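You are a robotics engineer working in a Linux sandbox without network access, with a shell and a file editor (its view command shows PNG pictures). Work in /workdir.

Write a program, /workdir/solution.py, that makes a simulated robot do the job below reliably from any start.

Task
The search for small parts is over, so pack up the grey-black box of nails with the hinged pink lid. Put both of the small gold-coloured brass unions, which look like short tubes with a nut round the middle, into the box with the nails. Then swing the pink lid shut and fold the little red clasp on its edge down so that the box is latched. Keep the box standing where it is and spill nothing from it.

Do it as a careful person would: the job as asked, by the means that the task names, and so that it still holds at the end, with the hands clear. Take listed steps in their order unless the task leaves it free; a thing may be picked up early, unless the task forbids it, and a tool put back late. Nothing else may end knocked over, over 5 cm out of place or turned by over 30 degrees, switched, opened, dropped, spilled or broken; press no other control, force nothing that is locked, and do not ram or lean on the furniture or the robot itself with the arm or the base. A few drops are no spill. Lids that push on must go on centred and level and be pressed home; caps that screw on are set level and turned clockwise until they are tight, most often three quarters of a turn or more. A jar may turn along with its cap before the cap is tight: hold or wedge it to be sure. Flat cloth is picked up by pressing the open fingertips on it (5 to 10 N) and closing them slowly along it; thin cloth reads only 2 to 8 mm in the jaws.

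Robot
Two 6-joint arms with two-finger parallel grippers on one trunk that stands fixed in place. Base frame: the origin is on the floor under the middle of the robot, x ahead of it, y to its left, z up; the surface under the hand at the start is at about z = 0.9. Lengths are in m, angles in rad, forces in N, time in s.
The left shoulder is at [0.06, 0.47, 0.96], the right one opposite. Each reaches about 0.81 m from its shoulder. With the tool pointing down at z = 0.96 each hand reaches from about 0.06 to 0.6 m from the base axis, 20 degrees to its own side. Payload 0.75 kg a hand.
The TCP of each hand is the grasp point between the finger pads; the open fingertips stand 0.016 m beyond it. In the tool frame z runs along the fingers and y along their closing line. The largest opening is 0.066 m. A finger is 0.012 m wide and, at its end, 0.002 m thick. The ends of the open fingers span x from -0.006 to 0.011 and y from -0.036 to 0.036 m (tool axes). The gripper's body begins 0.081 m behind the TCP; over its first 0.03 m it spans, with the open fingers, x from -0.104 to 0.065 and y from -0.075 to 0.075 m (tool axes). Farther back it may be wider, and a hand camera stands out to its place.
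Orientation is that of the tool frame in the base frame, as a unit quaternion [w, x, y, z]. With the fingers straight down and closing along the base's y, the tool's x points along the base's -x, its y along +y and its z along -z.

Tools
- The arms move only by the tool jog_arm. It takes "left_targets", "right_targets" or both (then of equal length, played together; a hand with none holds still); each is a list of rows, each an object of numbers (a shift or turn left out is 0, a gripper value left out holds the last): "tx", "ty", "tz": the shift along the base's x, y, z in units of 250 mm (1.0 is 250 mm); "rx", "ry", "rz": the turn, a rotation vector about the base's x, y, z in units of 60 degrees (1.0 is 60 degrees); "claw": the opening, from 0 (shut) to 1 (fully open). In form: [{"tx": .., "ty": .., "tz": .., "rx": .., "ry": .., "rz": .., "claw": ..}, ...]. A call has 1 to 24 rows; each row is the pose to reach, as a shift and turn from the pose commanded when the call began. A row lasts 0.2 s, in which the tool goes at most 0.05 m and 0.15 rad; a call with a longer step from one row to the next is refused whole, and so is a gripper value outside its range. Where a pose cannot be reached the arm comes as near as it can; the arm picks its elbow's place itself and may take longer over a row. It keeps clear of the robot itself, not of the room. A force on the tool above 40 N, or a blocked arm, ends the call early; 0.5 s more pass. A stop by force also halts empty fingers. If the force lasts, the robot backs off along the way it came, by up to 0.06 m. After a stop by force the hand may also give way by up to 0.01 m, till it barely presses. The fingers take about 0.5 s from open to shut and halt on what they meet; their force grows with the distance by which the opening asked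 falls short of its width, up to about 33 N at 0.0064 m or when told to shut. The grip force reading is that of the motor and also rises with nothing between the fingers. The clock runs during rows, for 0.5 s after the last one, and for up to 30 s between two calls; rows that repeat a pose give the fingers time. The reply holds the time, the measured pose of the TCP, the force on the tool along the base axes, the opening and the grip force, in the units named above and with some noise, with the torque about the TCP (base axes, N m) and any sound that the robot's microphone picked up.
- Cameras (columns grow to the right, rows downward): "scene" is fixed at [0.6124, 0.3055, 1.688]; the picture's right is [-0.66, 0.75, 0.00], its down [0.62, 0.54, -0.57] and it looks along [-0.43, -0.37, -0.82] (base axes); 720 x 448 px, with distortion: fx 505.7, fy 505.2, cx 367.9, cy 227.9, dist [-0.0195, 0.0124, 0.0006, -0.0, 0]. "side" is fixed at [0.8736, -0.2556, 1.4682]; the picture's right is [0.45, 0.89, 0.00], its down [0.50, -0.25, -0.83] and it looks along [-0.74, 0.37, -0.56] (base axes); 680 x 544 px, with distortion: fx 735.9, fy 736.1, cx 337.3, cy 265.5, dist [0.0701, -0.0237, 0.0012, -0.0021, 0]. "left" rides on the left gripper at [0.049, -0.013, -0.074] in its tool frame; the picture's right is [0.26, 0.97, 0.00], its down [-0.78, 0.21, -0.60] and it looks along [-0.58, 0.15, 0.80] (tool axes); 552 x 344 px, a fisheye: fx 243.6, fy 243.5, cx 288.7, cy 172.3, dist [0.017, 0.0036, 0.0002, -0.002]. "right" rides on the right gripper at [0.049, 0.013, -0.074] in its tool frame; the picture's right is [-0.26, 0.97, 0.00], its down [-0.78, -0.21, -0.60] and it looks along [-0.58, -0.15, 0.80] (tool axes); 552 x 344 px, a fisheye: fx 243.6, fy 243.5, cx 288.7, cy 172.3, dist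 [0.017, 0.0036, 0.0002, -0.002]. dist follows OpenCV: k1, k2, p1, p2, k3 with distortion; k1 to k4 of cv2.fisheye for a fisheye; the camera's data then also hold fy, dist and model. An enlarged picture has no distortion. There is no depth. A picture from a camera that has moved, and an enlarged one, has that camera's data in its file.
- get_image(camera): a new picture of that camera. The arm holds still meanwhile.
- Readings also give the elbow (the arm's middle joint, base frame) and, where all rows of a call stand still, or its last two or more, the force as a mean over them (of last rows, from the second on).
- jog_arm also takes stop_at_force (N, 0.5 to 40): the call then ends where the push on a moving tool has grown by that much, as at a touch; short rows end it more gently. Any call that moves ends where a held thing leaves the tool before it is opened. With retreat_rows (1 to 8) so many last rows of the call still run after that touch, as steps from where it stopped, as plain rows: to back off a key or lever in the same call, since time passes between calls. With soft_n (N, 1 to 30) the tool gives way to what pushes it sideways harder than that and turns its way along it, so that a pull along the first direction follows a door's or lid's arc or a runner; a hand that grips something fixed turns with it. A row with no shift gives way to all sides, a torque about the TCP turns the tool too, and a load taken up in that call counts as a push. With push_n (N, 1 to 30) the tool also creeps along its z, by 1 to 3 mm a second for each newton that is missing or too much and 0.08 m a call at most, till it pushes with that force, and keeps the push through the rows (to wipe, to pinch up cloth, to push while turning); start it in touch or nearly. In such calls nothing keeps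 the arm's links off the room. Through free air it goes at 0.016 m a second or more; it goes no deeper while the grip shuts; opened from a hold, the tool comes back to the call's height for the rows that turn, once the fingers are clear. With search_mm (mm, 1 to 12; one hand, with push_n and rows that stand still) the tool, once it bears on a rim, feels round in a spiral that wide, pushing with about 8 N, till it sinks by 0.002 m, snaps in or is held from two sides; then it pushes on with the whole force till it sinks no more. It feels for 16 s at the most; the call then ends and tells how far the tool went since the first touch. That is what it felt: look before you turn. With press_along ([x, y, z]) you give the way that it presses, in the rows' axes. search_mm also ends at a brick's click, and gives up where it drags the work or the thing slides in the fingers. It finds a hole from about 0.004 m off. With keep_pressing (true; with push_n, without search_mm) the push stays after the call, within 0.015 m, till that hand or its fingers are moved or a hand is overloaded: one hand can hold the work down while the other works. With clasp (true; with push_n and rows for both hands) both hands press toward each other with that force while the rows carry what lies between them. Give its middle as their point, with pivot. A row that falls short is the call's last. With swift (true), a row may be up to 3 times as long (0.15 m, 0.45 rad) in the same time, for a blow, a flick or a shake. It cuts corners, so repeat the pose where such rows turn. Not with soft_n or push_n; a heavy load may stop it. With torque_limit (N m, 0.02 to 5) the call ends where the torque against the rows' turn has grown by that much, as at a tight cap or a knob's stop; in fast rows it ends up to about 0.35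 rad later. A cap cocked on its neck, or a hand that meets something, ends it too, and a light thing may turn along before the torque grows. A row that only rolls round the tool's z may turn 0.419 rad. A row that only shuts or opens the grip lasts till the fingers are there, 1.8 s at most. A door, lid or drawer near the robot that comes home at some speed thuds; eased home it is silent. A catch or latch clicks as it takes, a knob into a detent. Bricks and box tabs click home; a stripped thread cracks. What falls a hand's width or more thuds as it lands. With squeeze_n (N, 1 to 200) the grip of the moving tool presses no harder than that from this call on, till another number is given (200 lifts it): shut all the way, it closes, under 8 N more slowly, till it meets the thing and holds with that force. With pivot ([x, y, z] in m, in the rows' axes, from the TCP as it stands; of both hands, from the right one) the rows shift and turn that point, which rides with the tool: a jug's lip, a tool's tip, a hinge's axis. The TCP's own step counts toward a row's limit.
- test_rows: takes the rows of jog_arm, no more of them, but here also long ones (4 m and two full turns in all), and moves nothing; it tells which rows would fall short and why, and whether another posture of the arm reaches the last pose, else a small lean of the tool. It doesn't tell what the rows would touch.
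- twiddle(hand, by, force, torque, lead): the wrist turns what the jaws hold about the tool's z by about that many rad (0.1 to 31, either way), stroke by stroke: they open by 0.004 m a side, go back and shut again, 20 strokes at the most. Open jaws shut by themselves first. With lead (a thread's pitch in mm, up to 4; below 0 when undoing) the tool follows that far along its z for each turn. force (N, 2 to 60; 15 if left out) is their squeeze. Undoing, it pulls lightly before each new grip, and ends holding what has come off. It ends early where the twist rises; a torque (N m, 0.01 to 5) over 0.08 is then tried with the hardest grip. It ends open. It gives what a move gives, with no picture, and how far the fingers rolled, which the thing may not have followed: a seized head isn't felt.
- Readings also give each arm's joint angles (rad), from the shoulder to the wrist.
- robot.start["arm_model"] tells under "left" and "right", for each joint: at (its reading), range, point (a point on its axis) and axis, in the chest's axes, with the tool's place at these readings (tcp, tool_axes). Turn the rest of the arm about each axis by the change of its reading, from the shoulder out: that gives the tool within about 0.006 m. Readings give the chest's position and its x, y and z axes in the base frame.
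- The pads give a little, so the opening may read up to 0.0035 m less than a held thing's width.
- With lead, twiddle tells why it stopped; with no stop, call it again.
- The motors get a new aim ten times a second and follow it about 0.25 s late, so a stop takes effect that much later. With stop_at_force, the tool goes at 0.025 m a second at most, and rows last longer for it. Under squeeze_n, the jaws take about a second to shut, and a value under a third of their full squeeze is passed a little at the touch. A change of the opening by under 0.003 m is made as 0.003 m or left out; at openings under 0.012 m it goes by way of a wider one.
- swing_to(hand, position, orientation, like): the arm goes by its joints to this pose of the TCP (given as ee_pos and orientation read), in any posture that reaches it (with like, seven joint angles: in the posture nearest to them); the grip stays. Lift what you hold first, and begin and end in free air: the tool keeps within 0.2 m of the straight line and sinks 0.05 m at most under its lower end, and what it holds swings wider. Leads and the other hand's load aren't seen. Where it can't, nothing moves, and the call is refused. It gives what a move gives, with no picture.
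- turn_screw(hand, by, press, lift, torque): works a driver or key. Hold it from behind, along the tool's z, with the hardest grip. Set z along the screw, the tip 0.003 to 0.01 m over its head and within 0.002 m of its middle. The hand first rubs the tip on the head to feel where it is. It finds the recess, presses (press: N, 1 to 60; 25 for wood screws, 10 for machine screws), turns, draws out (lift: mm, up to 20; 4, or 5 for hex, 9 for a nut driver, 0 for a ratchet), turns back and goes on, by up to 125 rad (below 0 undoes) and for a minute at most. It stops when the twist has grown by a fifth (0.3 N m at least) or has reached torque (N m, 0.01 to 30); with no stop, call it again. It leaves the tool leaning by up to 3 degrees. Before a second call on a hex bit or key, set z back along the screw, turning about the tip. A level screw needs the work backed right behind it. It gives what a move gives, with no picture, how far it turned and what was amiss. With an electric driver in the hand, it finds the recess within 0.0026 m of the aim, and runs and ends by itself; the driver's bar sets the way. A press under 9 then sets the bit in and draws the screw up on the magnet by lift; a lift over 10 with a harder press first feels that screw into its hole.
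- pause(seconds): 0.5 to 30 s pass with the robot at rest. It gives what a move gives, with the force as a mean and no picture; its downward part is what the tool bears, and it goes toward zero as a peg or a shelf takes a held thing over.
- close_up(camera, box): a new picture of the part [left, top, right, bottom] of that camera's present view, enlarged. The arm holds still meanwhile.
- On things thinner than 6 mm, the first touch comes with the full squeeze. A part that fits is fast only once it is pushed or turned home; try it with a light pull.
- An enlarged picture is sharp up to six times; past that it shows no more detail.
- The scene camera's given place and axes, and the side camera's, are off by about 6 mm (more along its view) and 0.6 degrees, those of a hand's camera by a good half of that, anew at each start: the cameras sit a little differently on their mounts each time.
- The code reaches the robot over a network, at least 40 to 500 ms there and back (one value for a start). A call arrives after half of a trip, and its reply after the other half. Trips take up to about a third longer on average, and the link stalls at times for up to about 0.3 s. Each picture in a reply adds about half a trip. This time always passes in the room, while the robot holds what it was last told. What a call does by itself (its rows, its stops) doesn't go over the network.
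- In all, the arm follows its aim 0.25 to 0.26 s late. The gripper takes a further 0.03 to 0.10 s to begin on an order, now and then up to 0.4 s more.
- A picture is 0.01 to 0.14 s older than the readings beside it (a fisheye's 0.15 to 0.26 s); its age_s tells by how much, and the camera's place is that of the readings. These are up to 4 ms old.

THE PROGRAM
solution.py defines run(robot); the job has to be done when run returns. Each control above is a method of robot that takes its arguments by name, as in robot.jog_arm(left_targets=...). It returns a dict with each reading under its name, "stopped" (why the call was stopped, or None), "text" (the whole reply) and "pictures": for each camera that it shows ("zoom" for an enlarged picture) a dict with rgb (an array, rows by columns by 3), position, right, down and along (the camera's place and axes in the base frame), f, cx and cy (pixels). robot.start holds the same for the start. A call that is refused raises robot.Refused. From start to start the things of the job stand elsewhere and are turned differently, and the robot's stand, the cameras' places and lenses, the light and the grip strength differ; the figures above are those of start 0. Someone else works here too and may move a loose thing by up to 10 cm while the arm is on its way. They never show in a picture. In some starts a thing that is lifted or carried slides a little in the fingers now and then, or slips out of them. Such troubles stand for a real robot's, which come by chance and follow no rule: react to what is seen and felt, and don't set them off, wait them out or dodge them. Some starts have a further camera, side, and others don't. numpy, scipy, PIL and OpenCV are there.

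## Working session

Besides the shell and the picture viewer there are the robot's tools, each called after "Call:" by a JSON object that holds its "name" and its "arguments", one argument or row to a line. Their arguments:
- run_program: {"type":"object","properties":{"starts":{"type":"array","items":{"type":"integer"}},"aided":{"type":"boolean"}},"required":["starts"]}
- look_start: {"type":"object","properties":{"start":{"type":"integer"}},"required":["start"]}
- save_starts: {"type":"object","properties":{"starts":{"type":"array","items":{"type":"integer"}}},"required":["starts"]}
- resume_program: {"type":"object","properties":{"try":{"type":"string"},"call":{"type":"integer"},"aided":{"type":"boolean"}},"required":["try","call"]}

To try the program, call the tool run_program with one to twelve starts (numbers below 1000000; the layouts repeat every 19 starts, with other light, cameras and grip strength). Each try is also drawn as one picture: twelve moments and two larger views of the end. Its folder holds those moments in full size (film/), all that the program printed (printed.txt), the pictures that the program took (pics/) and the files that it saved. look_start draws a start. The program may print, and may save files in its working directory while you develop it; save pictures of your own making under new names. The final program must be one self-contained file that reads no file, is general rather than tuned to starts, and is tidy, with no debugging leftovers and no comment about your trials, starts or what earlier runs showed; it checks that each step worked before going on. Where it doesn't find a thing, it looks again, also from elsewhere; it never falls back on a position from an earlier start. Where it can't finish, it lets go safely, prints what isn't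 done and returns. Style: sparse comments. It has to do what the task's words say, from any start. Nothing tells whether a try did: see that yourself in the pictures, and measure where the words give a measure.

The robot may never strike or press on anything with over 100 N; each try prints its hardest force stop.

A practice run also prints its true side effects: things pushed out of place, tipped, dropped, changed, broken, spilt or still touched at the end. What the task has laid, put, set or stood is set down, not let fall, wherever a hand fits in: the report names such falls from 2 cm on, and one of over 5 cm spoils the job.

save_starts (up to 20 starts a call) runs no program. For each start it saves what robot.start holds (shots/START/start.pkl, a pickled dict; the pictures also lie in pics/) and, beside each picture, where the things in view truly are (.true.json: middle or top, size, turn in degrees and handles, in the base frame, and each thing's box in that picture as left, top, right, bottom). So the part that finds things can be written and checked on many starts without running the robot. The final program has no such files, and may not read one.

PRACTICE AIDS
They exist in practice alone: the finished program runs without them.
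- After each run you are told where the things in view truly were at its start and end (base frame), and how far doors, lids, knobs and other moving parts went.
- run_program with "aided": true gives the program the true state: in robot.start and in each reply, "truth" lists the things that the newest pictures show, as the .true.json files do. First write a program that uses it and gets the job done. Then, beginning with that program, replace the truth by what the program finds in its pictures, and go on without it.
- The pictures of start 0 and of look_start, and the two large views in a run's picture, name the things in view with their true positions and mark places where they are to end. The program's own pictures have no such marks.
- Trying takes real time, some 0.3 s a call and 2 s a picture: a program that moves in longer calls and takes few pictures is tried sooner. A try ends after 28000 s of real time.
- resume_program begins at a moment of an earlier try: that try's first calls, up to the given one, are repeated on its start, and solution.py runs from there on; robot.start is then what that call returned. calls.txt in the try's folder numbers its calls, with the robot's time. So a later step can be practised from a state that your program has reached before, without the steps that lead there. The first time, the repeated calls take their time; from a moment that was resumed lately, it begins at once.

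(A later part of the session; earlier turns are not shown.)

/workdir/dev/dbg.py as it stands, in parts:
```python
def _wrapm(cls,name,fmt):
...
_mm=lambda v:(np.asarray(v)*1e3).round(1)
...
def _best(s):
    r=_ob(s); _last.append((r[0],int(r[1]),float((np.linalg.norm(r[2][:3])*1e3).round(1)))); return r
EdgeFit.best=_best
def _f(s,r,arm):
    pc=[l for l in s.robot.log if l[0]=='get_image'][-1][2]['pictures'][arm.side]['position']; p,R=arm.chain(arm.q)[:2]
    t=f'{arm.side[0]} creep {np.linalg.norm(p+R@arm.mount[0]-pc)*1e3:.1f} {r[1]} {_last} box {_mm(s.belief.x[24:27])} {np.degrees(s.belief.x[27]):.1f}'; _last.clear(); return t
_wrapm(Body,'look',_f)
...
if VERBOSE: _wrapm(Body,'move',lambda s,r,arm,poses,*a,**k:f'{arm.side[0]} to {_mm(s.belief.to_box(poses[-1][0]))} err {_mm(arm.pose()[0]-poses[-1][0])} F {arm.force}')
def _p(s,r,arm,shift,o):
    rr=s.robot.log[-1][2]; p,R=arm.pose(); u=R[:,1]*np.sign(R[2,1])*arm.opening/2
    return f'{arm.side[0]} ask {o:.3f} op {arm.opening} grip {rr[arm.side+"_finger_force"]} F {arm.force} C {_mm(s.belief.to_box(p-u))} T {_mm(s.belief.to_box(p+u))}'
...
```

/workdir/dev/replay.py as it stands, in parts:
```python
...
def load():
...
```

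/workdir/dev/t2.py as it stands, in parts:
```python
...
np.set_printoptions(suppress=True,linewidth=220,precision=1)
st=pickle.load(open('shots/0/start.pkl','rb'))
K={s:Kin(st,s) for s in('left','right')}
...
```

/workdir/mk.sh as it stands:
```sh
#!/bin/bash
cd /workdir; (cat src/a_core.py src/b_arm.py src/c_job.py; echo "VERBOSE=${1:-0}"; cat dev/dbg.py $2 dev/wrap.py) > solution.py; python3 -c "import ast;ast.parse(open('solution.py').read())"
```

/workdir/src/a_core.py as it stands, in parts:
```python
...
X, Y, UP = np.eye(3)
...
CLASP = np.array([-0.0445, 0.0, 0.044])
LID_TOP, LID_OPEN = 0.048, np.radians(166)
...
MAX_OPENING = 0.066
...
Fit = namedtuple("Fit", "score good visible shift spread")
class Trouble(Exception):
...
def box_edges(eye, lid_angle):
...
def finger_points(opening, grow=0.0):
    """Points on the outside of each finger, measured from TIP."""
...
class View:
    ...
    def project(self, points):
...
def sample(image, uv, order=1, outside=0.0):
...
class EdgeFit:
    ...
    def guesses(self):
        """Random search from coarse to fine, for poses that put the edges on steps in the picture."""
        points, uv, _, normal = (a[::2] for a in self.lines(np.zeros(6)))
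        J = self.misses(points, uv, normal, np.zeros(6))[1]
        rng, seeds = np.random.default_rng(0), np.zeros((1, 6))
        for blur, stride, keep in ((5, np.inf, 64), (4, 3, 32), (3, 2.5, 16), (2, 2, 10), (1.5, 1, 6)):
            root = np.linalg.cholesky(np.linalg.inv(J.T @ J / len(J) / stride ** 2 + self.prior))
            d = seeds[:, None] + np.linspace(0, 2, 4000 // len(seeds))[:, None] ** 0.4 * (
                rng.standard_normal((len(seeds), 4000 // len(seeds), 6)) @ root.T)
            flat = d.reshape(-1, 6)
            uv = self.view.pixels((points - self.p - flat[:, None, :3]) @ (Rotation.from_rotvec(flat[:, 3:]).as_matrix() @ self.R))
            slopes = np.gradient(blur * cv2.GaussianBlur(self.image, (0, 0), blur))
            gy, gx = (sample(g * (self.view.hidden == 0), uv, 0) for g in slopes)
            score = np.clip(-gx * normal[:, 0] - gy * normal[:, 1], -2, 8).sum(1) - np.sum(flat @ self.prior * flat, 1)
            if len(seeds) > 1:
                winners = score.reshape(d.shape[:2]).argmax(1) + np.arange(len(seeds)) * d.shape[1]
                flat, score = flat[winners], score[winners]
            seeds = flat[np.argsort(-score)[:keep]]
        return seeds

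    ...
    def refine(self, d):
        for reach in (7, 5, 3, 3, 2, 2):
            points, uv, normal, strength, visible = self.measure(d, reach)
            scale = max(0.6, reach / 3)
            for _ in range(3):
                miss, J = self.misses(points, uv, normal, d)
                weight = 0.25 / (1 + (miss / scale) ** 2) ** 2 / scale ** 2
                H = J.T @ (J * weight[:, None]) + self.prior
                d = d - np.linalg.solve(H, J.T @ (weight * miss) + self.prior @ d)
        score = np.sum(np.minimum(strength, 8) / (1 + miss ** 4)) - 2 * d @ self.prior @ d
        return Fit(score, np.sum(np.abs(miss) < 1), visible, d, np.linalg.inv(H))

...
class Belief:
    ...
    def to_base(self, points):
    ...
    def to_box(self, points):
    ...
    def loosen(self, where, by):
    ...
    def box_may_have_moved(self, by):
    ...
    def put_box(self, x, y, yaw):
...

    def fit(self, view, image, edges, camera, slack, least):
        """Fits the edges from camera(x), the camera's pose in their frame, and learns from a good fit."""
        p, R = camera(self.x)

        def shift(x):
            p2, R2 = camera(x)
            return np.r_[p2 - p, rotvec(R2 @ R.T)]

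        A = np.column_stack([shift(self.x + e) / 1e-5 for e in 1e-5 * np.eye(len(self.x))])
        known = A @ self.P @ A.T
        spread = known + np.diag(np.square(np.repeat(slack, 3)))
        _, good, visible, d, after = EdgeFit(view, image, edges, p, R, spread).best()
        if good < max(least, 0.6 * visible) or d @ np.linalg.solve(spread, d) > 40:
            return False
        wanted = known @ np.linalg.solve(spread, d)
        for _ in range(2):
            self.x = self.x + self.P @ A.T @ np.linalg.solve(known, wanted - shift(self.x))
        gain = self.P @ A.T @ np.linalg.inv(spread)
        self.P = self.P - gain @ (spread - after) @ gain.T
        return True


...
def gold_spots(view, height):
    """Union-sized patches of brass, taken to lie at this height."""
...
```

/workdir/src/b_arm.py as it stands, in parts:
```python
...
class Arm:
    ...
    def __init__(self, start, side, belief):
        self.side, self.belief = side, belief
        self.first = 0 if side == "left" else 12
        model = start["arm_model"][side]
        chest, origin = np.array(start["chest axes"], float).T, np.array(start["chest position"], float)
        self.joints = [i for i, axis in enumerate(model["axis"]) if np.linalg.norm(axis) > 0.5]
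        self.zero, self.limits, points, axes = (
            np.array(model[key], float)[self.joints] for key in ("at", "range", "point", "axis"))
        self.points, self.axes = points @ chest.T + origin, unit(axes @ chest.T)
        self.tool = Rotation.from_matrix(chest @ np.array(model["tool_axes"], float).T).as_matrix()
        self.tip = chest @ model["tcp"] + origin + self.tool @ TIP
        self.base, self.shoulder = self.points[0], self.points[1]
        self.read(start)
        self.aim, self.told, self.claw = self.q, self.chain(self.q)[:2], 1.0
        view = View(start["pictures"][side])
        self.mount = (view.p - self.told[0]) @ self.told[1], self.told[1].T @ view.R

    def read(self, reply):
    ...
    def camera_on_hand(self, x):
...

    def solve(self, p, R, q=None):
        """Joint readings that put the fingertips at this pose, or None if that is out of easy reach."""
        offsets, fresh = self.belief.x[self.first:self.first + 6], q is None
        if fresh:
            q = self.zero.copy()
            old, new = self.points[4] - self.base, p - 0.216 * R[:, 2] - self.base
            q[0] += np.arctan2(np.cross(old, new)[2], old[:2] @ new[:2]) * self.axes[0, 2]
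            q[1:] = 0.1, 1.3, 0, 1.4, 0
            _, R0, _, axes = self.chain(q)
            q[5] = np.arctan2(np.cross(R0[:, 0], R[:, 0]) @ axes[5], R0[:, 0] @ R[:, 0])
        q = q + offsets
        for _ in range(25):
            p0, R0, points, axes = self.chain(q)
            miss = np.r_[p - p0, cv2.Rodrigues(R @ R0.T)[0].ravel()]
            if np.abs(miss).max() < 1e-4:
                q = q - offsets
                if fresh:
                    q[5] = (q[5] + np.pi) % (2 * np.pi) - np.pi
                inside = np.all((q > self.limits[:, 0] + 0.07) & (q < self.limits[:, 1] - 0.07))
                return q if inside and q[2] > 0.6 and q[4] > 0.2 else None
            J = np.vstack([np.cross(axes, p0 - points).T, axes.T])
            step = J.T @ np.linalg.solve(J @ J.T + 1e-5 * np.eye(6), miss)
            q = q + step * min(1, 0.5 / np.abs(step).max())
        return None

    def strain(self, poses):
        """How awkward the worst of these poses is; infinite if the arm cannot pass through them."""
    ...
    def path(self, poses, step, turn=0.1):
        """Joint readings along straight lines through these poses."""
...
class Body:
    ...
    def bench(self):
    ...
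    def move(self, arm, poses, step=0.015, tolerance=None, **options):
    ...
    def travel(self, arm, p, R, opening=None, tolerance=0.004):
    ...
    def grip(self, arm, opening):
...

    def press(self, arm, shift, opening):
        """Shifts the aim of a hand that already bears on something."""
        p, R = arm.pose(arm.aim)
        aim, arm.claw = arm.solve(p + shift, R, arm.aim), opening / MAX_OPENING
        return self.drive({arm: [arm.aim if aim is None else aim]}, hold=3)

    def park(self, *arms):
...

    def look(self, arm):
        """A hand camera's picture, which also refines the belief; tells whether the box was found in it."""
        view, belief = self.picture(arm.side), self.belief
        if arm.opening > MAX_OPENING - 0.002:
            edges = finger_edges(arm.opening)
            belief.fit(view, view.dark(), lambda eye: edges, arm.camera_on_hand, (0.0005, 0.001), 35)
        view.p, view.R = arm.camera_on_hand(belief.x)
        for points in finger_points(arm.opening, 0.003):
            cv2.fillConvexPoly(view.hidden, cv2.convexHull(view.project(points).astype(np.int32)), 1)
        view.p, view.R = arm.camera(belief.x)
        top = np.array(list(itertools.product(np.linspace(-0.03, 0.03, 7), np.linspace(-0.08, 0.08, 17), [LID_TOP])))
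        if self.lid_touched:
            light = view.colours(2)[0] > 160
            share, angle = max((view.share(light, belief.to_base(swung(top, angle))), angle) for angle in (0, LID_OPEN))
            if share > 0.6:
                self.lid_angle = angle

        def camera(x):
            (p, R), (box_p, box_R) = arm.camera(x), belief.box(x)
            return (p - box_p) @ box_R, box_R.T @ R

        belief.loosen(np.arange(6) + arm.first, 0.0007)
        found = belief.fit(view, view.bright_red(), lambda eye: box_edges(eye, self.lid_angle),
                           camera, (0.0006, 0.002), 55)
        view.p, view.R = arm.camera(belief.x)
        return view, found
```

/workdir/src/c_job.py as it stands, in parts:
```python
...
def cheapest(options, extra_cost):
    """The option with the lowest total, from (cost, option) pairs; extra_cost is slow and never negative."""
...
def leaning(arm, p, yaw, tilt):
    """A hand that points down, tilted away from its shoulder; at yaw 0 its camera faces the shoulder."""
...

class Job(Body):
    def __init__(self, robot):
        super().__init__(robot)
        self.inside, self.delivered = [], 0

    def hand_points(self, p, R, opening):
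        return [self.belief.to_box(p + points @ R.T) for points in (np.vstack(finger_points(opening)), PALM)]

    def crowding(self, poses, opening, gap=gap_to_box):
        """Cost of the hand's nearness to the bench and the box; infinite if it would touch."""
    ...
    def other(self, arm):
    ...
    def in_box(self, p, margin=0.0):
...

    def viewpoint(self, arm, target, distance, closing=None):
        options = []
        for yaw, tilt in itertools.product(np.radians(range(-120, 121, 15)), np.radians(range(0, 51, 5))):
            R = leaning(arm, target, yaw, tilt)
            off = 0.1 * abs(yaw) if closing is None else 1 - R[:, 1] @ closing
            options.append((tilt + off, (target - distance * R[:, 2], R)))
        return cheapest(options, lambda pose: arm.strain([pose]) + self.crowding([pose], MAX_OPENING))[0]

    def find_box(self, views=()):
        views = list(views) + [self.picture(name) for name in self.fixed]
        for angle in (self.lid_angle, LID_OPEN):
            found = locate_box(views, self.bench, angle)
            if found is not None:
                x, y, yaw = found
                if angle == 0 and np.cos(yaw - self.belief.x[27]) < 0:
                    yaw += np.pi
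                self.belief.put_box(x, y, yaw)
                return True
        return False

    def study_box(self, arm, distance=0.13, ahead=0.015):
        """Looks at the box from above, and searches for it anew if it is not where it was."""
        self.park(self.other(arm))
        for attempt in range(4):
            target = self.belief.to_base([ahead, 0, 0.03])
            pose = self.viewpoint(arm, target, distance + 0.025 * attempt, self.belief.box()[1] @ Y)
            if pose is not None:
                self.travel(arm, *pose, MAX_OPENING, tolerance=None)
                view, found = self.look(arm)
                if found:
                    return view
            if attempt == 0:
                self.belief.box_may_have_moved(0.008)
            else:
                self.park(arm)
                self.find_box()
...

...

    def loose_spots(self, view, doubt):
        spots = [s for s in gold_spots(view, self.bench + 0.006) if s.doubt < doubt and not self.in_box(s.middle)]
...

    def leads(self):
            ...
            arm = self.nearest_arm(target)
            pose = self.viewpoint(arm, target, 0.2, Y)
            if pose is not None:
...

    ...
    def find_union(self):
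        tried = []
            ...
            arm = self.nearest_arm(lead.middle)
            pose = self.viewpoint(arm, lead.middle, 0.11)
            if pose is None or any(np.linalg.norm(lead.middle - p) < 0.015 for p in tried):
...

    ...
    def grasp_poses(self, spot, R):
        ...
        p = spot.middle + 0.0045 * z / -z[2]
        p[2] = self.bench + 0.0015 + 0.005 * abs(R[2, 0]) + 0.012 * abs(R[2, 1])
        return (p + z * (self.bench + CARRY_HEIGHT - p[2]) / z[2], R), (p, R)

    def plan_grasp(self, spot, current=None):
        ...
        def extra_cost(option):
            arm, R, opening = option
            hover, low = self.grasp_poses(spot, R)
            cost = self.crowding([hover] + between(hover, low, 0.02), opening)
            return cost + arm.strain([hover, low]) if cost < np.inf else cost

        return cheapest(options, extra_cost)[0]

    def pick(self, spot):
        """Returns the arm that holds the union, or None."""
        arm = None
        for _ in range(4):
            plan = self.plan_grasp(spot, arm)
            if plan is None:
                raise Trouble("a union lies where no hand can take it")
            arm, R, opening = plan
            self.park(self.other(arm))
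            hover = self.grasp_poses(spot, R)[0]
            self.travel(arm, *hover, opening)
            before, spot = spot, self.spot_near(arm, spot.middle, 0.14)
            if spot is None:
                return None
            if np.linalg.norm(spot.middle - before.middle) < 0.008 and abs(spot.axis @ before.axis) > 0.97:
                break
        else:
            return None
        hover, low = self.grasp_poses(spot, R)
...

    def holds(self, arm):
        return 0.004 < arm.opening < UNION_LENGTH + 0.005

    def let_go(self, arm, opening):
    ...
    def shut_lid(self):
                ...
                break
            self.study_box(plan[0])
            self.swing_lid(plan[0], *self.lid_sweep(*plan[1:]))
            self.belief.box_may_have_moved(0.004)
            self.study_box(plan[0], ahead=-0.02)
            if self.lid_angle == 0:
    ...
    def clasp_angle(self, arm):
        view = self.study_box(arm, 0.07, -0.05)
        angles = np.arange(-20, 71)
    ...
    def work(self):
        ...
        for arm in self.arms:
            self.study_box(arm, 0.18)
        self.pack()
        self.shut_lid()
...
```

View /workdir/v/a.png

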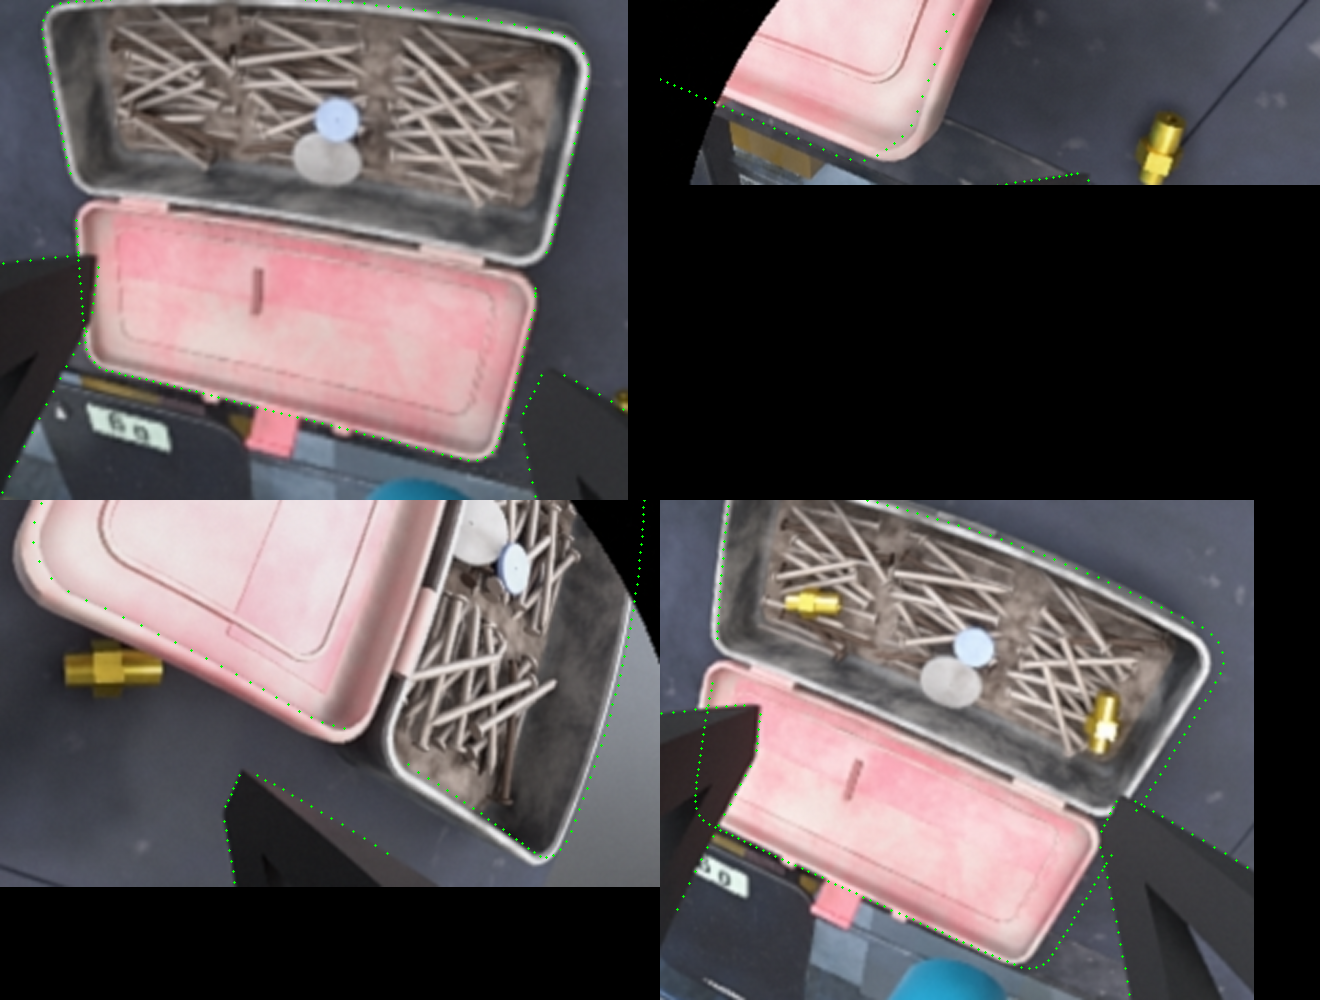

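```bash
cd /workdir && python3 - <<'E'
s=open('src/a_core.py').read()
# per-point noise
s=s.replace('''            scale = max(0.6, reach / 3)
            for _ in range(3):''','''            noise = np.hypot(0.5, 0.0004 * self.view.f[0] / np.linalg.norm(points - self.p, axis=1))
            scale = np.maximum(noise, reach / 3)
            for _ in range(3):''')
s=s.replace('''        score = np.sum(np.minimum(strength, 8) / (1 + miss ** 4)) - 2 * d @ self.prior @ d
        return Fit(score, np.sum(np.abs(miss) < 1), visible, d, np.linalg.inv(H))''','''        miss = np.abs(miss) / (1.6 * noise)
        score = np.sum(np.minimum(strength, 8) / (1 + miss ** 4)) - 2 * d @ self.prior @ d
        return Fit(score, np.sum(miss < 1), visible, d, np.linalg.inv(H))''')
s=s.replace("((5, np.inf, 64), (4, 3, 32), (3, 2.5, 16), (2, 2, 10), (1.5, 1, 6))","((5, np.inf, 64), (4, 4, 40), (3, 4, 24), (2.5, 2.5, 12), (2, 2, 8), (1.5, 1, 5))")
s=s.replace("if good < max(least, 0.6 * visible) or","if good < max(least, 0.78 * visible) or")
s=s.replace('''        A = np.column_stack([shift(self.x + e) / 1e-5 for e in 1e-5 * np.eye(len(self.x))])
        known''','''        A = self.slopes(shift)
        known''')
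s=s.replace('''    def fit(self, view''','''    def doubt_arm(self, first):
        self.loosen(first + np.arange(6), 0.5 * np.array(self.ARM[:6]))

    def slopes(self, function):
        here = function(self.x)
        return np.array([(function(self.x + e) - here) / 1e-5 for e in 1e-5 * np.eye(len(self.x))]).T

    def learn(self, miss, noise):
        """Takes in that the number miss(x) is zero, within this noise."""
        a = self.slopes(miss)
        gain = self.P @ a / (a @ self.P @ a + noise ** 2)
        self.x, self.P = self.x - gain * miss(self.x), self.P - np.outer(gain, a @ self.P)

    def fit(self, view''')
open('src/a_core.py','w').write(s)

s=open('src/b_arm.py').read()
s=s.replace('''        view = View(start["pictures"][side])
        self.mount = (view.p - self.told[0]) @ self.told[1], self.told[1].T @ view.R
''','''        self.lens = View(start["pictures"][side])
        self.mount = (self.lens.p - self.told[0]) @ self.told[1], self.told[1].T @ self.lens.R
        self.hide_fingers(self.lens, MAX_OPENING, 0.004)
''')
s=s.replace('''    def solve(self, p, R, q=None):''','''    def hide_fingers(self, view, opening, margin):
        view.p, view.R = self.camera_on_hand(self.belief.x)
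        for points in finger_points(opening, margin):
            cv2.fillConvexPoly(view.hidden, cv2.convexHull(view.project(points).astype(np.int32)), 1)

    def unseen(self, points, p, R):
        """The part of these points that the camera would miss from this pose of the open hand."""
        return sample(self.lens.hidden, self.lens.project((points - p) @ R), 0, 1).mean()

    def solve(self, p, R, q=None):''')
s=s.replace('''        view.p, view.R = arm.camera_on_hand(belief.x)
        for points in finger_points(arm.opening, 0.003):
            cv2.fillConvexPoly(view.hidden, cv2.convexHull(view.project(points).astype(np.int32)), 1)
''','''        arm.hide_fingers(view, arm.opening, 0.002)
''')
s=s.replace("def look(self, arm):","def look(self, arm, least=30):").replace("camera, (0.0006, 0.002), 55)","camera, (0.0006, 0.002), least)")
s=s.replace('''        self.lens = View(start["pictures"][side])
''','''        self.lens = View(start["pictures"][side])
        self.lens.hidden[:15] = 1
''')
open('src/b_arm.py','w').write(s)

s=open('src/c_job.py').read()
a=s.index("    def viewpoint(self"); b=s.index("    def find_box(self")
s=s[:a]+'''    def viewpoint(self, arm, targets, distance, closing=None, wanted=None):
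        """A pose that points the hand at one of the targets, with the wanted points in sight."""
        options = []
        for target, yaw, tilt in itertools.product(targets, np.radians(range(-135, 136, 15)), np.radians(range(0, 51, 5))):
            R = leaning(arm, target, yaw, tilt)
            off = 0.1 * abs(yaw) if closing is None else 2 * (1 - R[:, 1] @ closing)
            options.append((tilt + off, (target - distance * R[:, 2], R)))

        def extra_cost(pose):
            cost = arm.strain([pose])
            if cost < np.inf:
                cost += self.crowding([pose], MAX_OPENING) + (0 if wanted is None else 6 * arm.unseen(wanted, *pose))
            return cost

        return cheapest(options, extra_cost)[0]

'''+s[b:]
a=s.index("    def study_box(self"); b=s.index("    def loose_spots(self")
s=s[:a]+'''    def study_box(self, arm, distance=0.14, closing=Y):
        """Looks at the box from above, and searches for it anew if it is not where it was."""
        self.park(self.other(arm))
        belief = self.belief
        for attempt in range(5):
            wanted = box_edges(0.3 * UP, self.lid_angle)[0]
            if self.lid_angle == 0:
                wanted = np.vstack([wanted] + [CLASP + [-0.02, 0, -0.015]] * 40)
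            targets = belief.to_base([[x, y, 0.03] for x in (-0.03, -0.01, 0.01) for y in (-0.015, 0.015)])
            pose = self.viewpoint(arm, targets, distance + 0.015 * attempt, belief.box()[1] @ closing, belief.to_base(wanted))
            if pose is not None:
                self.travel(arm, *pose, MAX_OPENING, tolerance=None)
                view, found = self.look(arm, 80)
                if found:
                    return view
            if attempt % 2:
                self.park(arm)
                self.find_box()
                belief.doubt_arm(arm.first)
            else:
                belief.box_may_have_moved(0.008)
        raise Trouble(f"the {arm.side} hand's camera cannot make out the box")

    def count_inside(self, arm):
        spots = gold_spots(self.study_box(arm), self.bench + 0.018)
        self.inside = [s.middle for s in spots if self.in_box(s.middle, 0.002)]

'''+s[b:]
s=s.replace("self.viewpoint(arm, target, 0.2, Y)","self.viewpoint(arm, [target], 0.2, Y)").replace("self.viewpoint(arm, lead.middle, 0.11)","self.viewpoint(arm, [lead.middle], 0.11)")
s=s.replace("self.study_box(plan[0], ahead=-0.02)","self.study_box(plan[0])").replace("self.study_box(arm, 0.07, -0.05)","self.study_box(arm, 0.12)")
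s=s.replace('''            self.study_box(arm, 0.18)
''','''            self.study_box(arm, 0.19)
            self.study_box(arm, 0.13, np.sign(arm.base[1]) * X)
''')
s=s.replace('''        p[2] = self.bench + 0.0015 + 0.005 * abs(R[2, 0]) + 0.012 * abs(R[2, 1])
''','''        p[2] = self.bench + tip_height(R, 0.024)
''')
s=s.replace('''class Job(Body):''','''def tip_height(R, opening):
    """How high the point between the fingertips is when their lowest corner touches down."""
    return 0.005 * abs(R[2, 0]) + opening / 2 * abs(R[2, 1])


class Job(Body):''')
a=s.index("        hover, low = self.grasp_poses(spot, R)\n        near"); b=s.index("    def holds(self")
s=s[:a]+'''        hover, low = self.grasp_poses(spot, R)
        near = (low[0] + 0.36 * (hover[0] - low[0]), R)
        if self.move(arm, [hover, near], 0.01, 0.002) and self.touch_down(arm, low):
            self.grip(arm, 0)
            if self.holds(arm):
                height = tip_height(R, arm.opening)
                self.belief.learn(lambda x: arm.pose(x=x)[0][2] - height - x[26], 0.0012)
                if self.move(arm, [hover], 0.008, 0.004) and self.holds(arm):
                    return arm
        self.let_go(arm, opening)
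        self.belief.doubt_arm(arm.first)
        self.count_inside(arm)
        return None

    def touch_down(self, arm, pose):
        """Sets the fingertips lightly on the bench. False if they meet something well above it."""
        going = self.move(arm, [pose], 0.004, free=False)
        for _ in range(4):
            if not going or arm.force[2] > 9.5 and arm.pose()[0][2] - arm.pose(arm.aim - arm.lead)[0][2] > 0.001:
                break
            going = self.press(arm, -0.003 * UP, arm.claw * MAX_OPENING, 1)
        return going and arm.pose()[0][2] - pose[0][2] < 0.008

'''.replace(" and arm.pose()[0][2] - arm.pose(arm.aim - arm.lead)[0][2] > 0.001","")+s[b:]
open('src/c_job.py','w').write(s)
s=open('src/b_arm.py').read()
s=s.replace("def press(self, arm, shift, opening):","def press(self, arm, shift, opening, hold=3):").replace("else aim]}, hold=3)","else aim]}, hold)")
open('src/b_arm.py','w').write(s)
s=open('dev/dbg.py').read()
s=s.replace("_last.append((r[0],int(r[1]),float((np.linalg.norm(r[2][:3])*1e3).round(1))))","_last.append((int(r.good),int(r.visible),float((np.linalg.norm(r.shift[:3])*1e3).round(1))))")
s=s.replace("def _f(s,r,arm):","def _f(s,r,arm,*a):").replace("creep {np.linalg.norm(p+R@arm.mount[0]-pc)*1e3:.1f} ","").replace("def _p(s,r,arm,shift,o):","def _p(s,r,arm,shift,o,hold=3):\n    if hold==1: return")
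s+='''_wrapm(Job,'touch_down',lambda s,r,arm,pose:f'{r} {arm.side[0]} err {_mm(arm.pose()[0]-pose[0])} F {arm.force} tilt {np.degrees(np.arccos(-pose[1][2,2])):.0f}')
'''
open('dev/dbg.py','w').write(s)
E
cat > /tmp/t.py <<'E'
import sys,time; sys.path.insert(0,'dev')
from replay import *
globals().update(load())
np.set_printoptions(suppress=True,linewidth=200,precision=2)
class R_: start=pickle.load(open('shots/0/start.pkl','rb'))
j=Job(R_)
for box in ((0.359,-0.03),(0.408,-0.08)):
  j.belief.put_box(*box,0); print(box); belief=j.belief
  for arm in j.arms:
    for lid,d,cl in ((LID_OPEN,0.19,Y),(LID_OPEN,0.13,X),(LID_OPEN,0.13,-X),(LID_OPEN,0.14,Y),(0,0.14,Y),(0,0.12,Y)):
        j.lid_angle=lid; t=time.time()
        wanted = box_edges(0.3 * UP, lid)[0]
        if lid == 0: wanted = np.vstack([wanted] + [CLASP + [-0.02, 0, -0.015]] * 40)
        targets = belief.to_base([[x, y, 0.03] for x in (-0.03, -0.01, 0.01) for y in (-0.015, 0.015)])
        p,R=j.viewpoint(arm,targets,d,cl,belief.to_base(wanted))
        print(arm.side,lid>0,d,cl,'cam',belief.to_box(p+R@arm.mount[0])*100,'z',R[:,2],'y',R[:,1],'unseen',round(arm.unseen(belief.to_base(wanted),p,R),2),arm.solve(p,R),round(time.time()-t,1))
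E
python3 /tmp/t.py
```

```text
(0.359, -0.03)
left True 0.19 [0. 1. 0.] cam [-14.65  16.39  22.91] z [ 0.33 -0.55 -0.77] y [ 0.33  0.83 -0.45] unseen 0.06 [ 1.02 -0.17  1.82  0.01  0.8   0.77] 0.8
left True 0.13 [1. 0. 0.] cam [-12.65  18.87  13.49] z [ 0.37 -0.67 -0.64] y [0.93 0.32 0.2 ] unseen 0.03 [ 1.07 -0.15  2.1  -0.01  0.32 -0.25] 0.9
left True 0.13 [-1. -0. -0.] cam [-7.97  0.82 24.79] z [ 0.16 -0.3  -0.94] y [-0.82  0.49 -0.3 ] unseen 0.41 [1.08 0.37 1.09 0.   1.34 2.09] 1.0
left True 0.14 [0. 1. 0.] cam [-10.37   6.81  22.82] z [ 0.21 -0.37 -0.91] y [ 0.3  0.9 -0.3] unseen 0.18 [1.05 0.29 1.2  0.   1.21 0.78] 0.9
left False 0.14 [0. 1. 0.] cam [-11.06   6.68  23.44] z [ 0.16 -0.3  -0.94] y [ 0.55  0.82 -0.17] unseen 0.07 [1.09 0.38 1.03 0.   1.39 0.52] 0.7
left False 0.12 [0. 1. 0.] cam [-9.16  8.63 21.56] z [ 0.18 -0.29 -0.94] y [ 0.5   0.85 -0.17] unseen 0.13 [1.03 0.33 1.16 0.   1.3  0.52] 0.8
right True 0.19 [0. 1. 0.] cam [-16.95 -15.99  23.06] z [ 0.34  0.54 -0.77] y [-0.31  0.84  0.45] unseen 0.01 [ 0.99 -0.38  2.01  0.01  0.81  0.77] 0.6
right True 0.13 [1. 0. 0.] cam [-7.    0.97 25.15] z [ 0.13  0.22 -0.97] y [0.86 0.47 0.22] unseen 0.45 [1.03 0.28 1.19 0.   1.41 2.09] 0.8
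right True 0.13 [-1. -0. -0.] cam [-13.7  -18.2   13.65] z [ 0.41  0.65 -0.64] y [-0.91  0.38 -0.2 ] unseen 0.03 [ 1.01 -0.32  2.26 -0.01  0.33 -0.25] 0.7
right True 0.14 [0. 1. 0.] cam [-9.49 -3.39 25.5 ] z [ 0.09  0.15 -0.98] y [0.03 0.99 0.15] unseen 0.25 [1.   0.31 1.08 0.   1.57 1.04] 0.7
right False 0.14 [0. 1. 0.] cam [-10.46  -4.58  24.43] z [ 0.13  0.22 -0.97] y [-0.5   0.86  0.13] unseen 0.11 [1.03 0.29 1.13 0.   1.46 0.52] 0.5
right False 0.12 [0. 1. 0.] cam [-10.2   -4.13  22.5 ] z [ 0.13  0.22 -0.97] y [-0.5   0.86  0.13] unseen 0.15 [1.03 0.3  1.18 0.   1.4  0.52] 0.6
(0.408, -0.08)
left True 0.19 [0. 1. 0.] cam [-15.03  16.03  22.91] z [ 0.34 -0.54 -0.77] y [ 0.31  0.84 -0.45] unseen 0.01 [1.   0.05 1.57 0.01 0.83 0.77] 0.9
left True 0.13 [1. 0. 0.] cam [-12.66  17.72  15.18] z [ 0.36 -0.61 -0.71] y [0.92 0.34 0.18] unseen 0.1 [ 1.04  0.1   1.72 -0.    0.53 -0.26] 1.2
left True 0.13 [-1. -0. -0.] cam [-9.86  3.9  23.7 ] z [ 0.25 -0.44 -0.87] y [-0.8   0.41 -0.43] unseen 0.41 [1.05 0.41 1.1  0.   1.1  2.08] 1.6
left True 0.14 [0. 1. 0.] cam [-12.27   9.35  20.46] z [ 0.29 -0.49 -0.82] y [ 0.31  0.86 -0.41] unseen 0.16 [1.03 0.34 1.23 0.01 0.96 0.78] 1.3
left False 0.14 [0. 1. 0.] cam [-12.44  10.43  20.84] z [ 0.25 -0.44 -0.87] y [ 0.73  0.67 -0.13] unseen 0.03 [1.06 0.41 1.06 0.   1.15 0.26] 1.0
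left False 0.12 [0. 1. 0.] cam [-11.57  11.53  16.43] z [ 0.33 -0.55 -0.77] y [ 0.73  0.67 -0.17] unseen 0.02 [1.03 0.31 1.39 0.   0.75 0.26] 1.1
right True 0.19 [0. 1. 0.] cam [-11.61  -6.02  28.26] z [ 0.22  0.26 -0.94] y [-0.36  0.92  0.17] unseen 0.13 [0.87 0.13 1.23 0.   1.43 0.52] 0.6
right True 0.13 [1. 0. 0.] cam [-6.99  2.77 25.12] z [ 0.11  0.14 -0.98] y [0.79 0.59 0.17] unseen 0.42 [0.9  0.35 1.06 0.   1.56 1.82] 0.7
right True 0.13 [-1. -0. -0.] cam [-14.3  -16.49  15.42] z [ 0.46  0.54 -0.71] y [-0.89  0.29 -0.35] unseen 0.1 [ 0.88 -0.32  2.18 -0.01  0.49 -0.51] 0.7
right True 0.14 [0. 1. 0.] cam [-9.34 -3.3  24.43] z [ 0.17  0.2  -0.97] y [-0.36  0.93  0.13] unseen 0.23 [0.87 0.29 1.14 0.   1.46 0.52] 0.7
right False 0.14 [0. 1. 0.] cam [-10.91  -4.69  24.24] z [ 0.16  0.2  -0.97] y [-0.61  0.79  0.07] unseen 0.07 [0.9  0.24 1.21 0.   1.44 0.26] 0.4
right False 0.12 [0. 1. 0.] cam [-9.53 -2.93 23.04] z [ 0.11  0.14 -0.98] y [-0.6   0.8   0.04] unseen 0.12 [0.9  0.37 1.06 0.   1.54 0.26] 0.5
```

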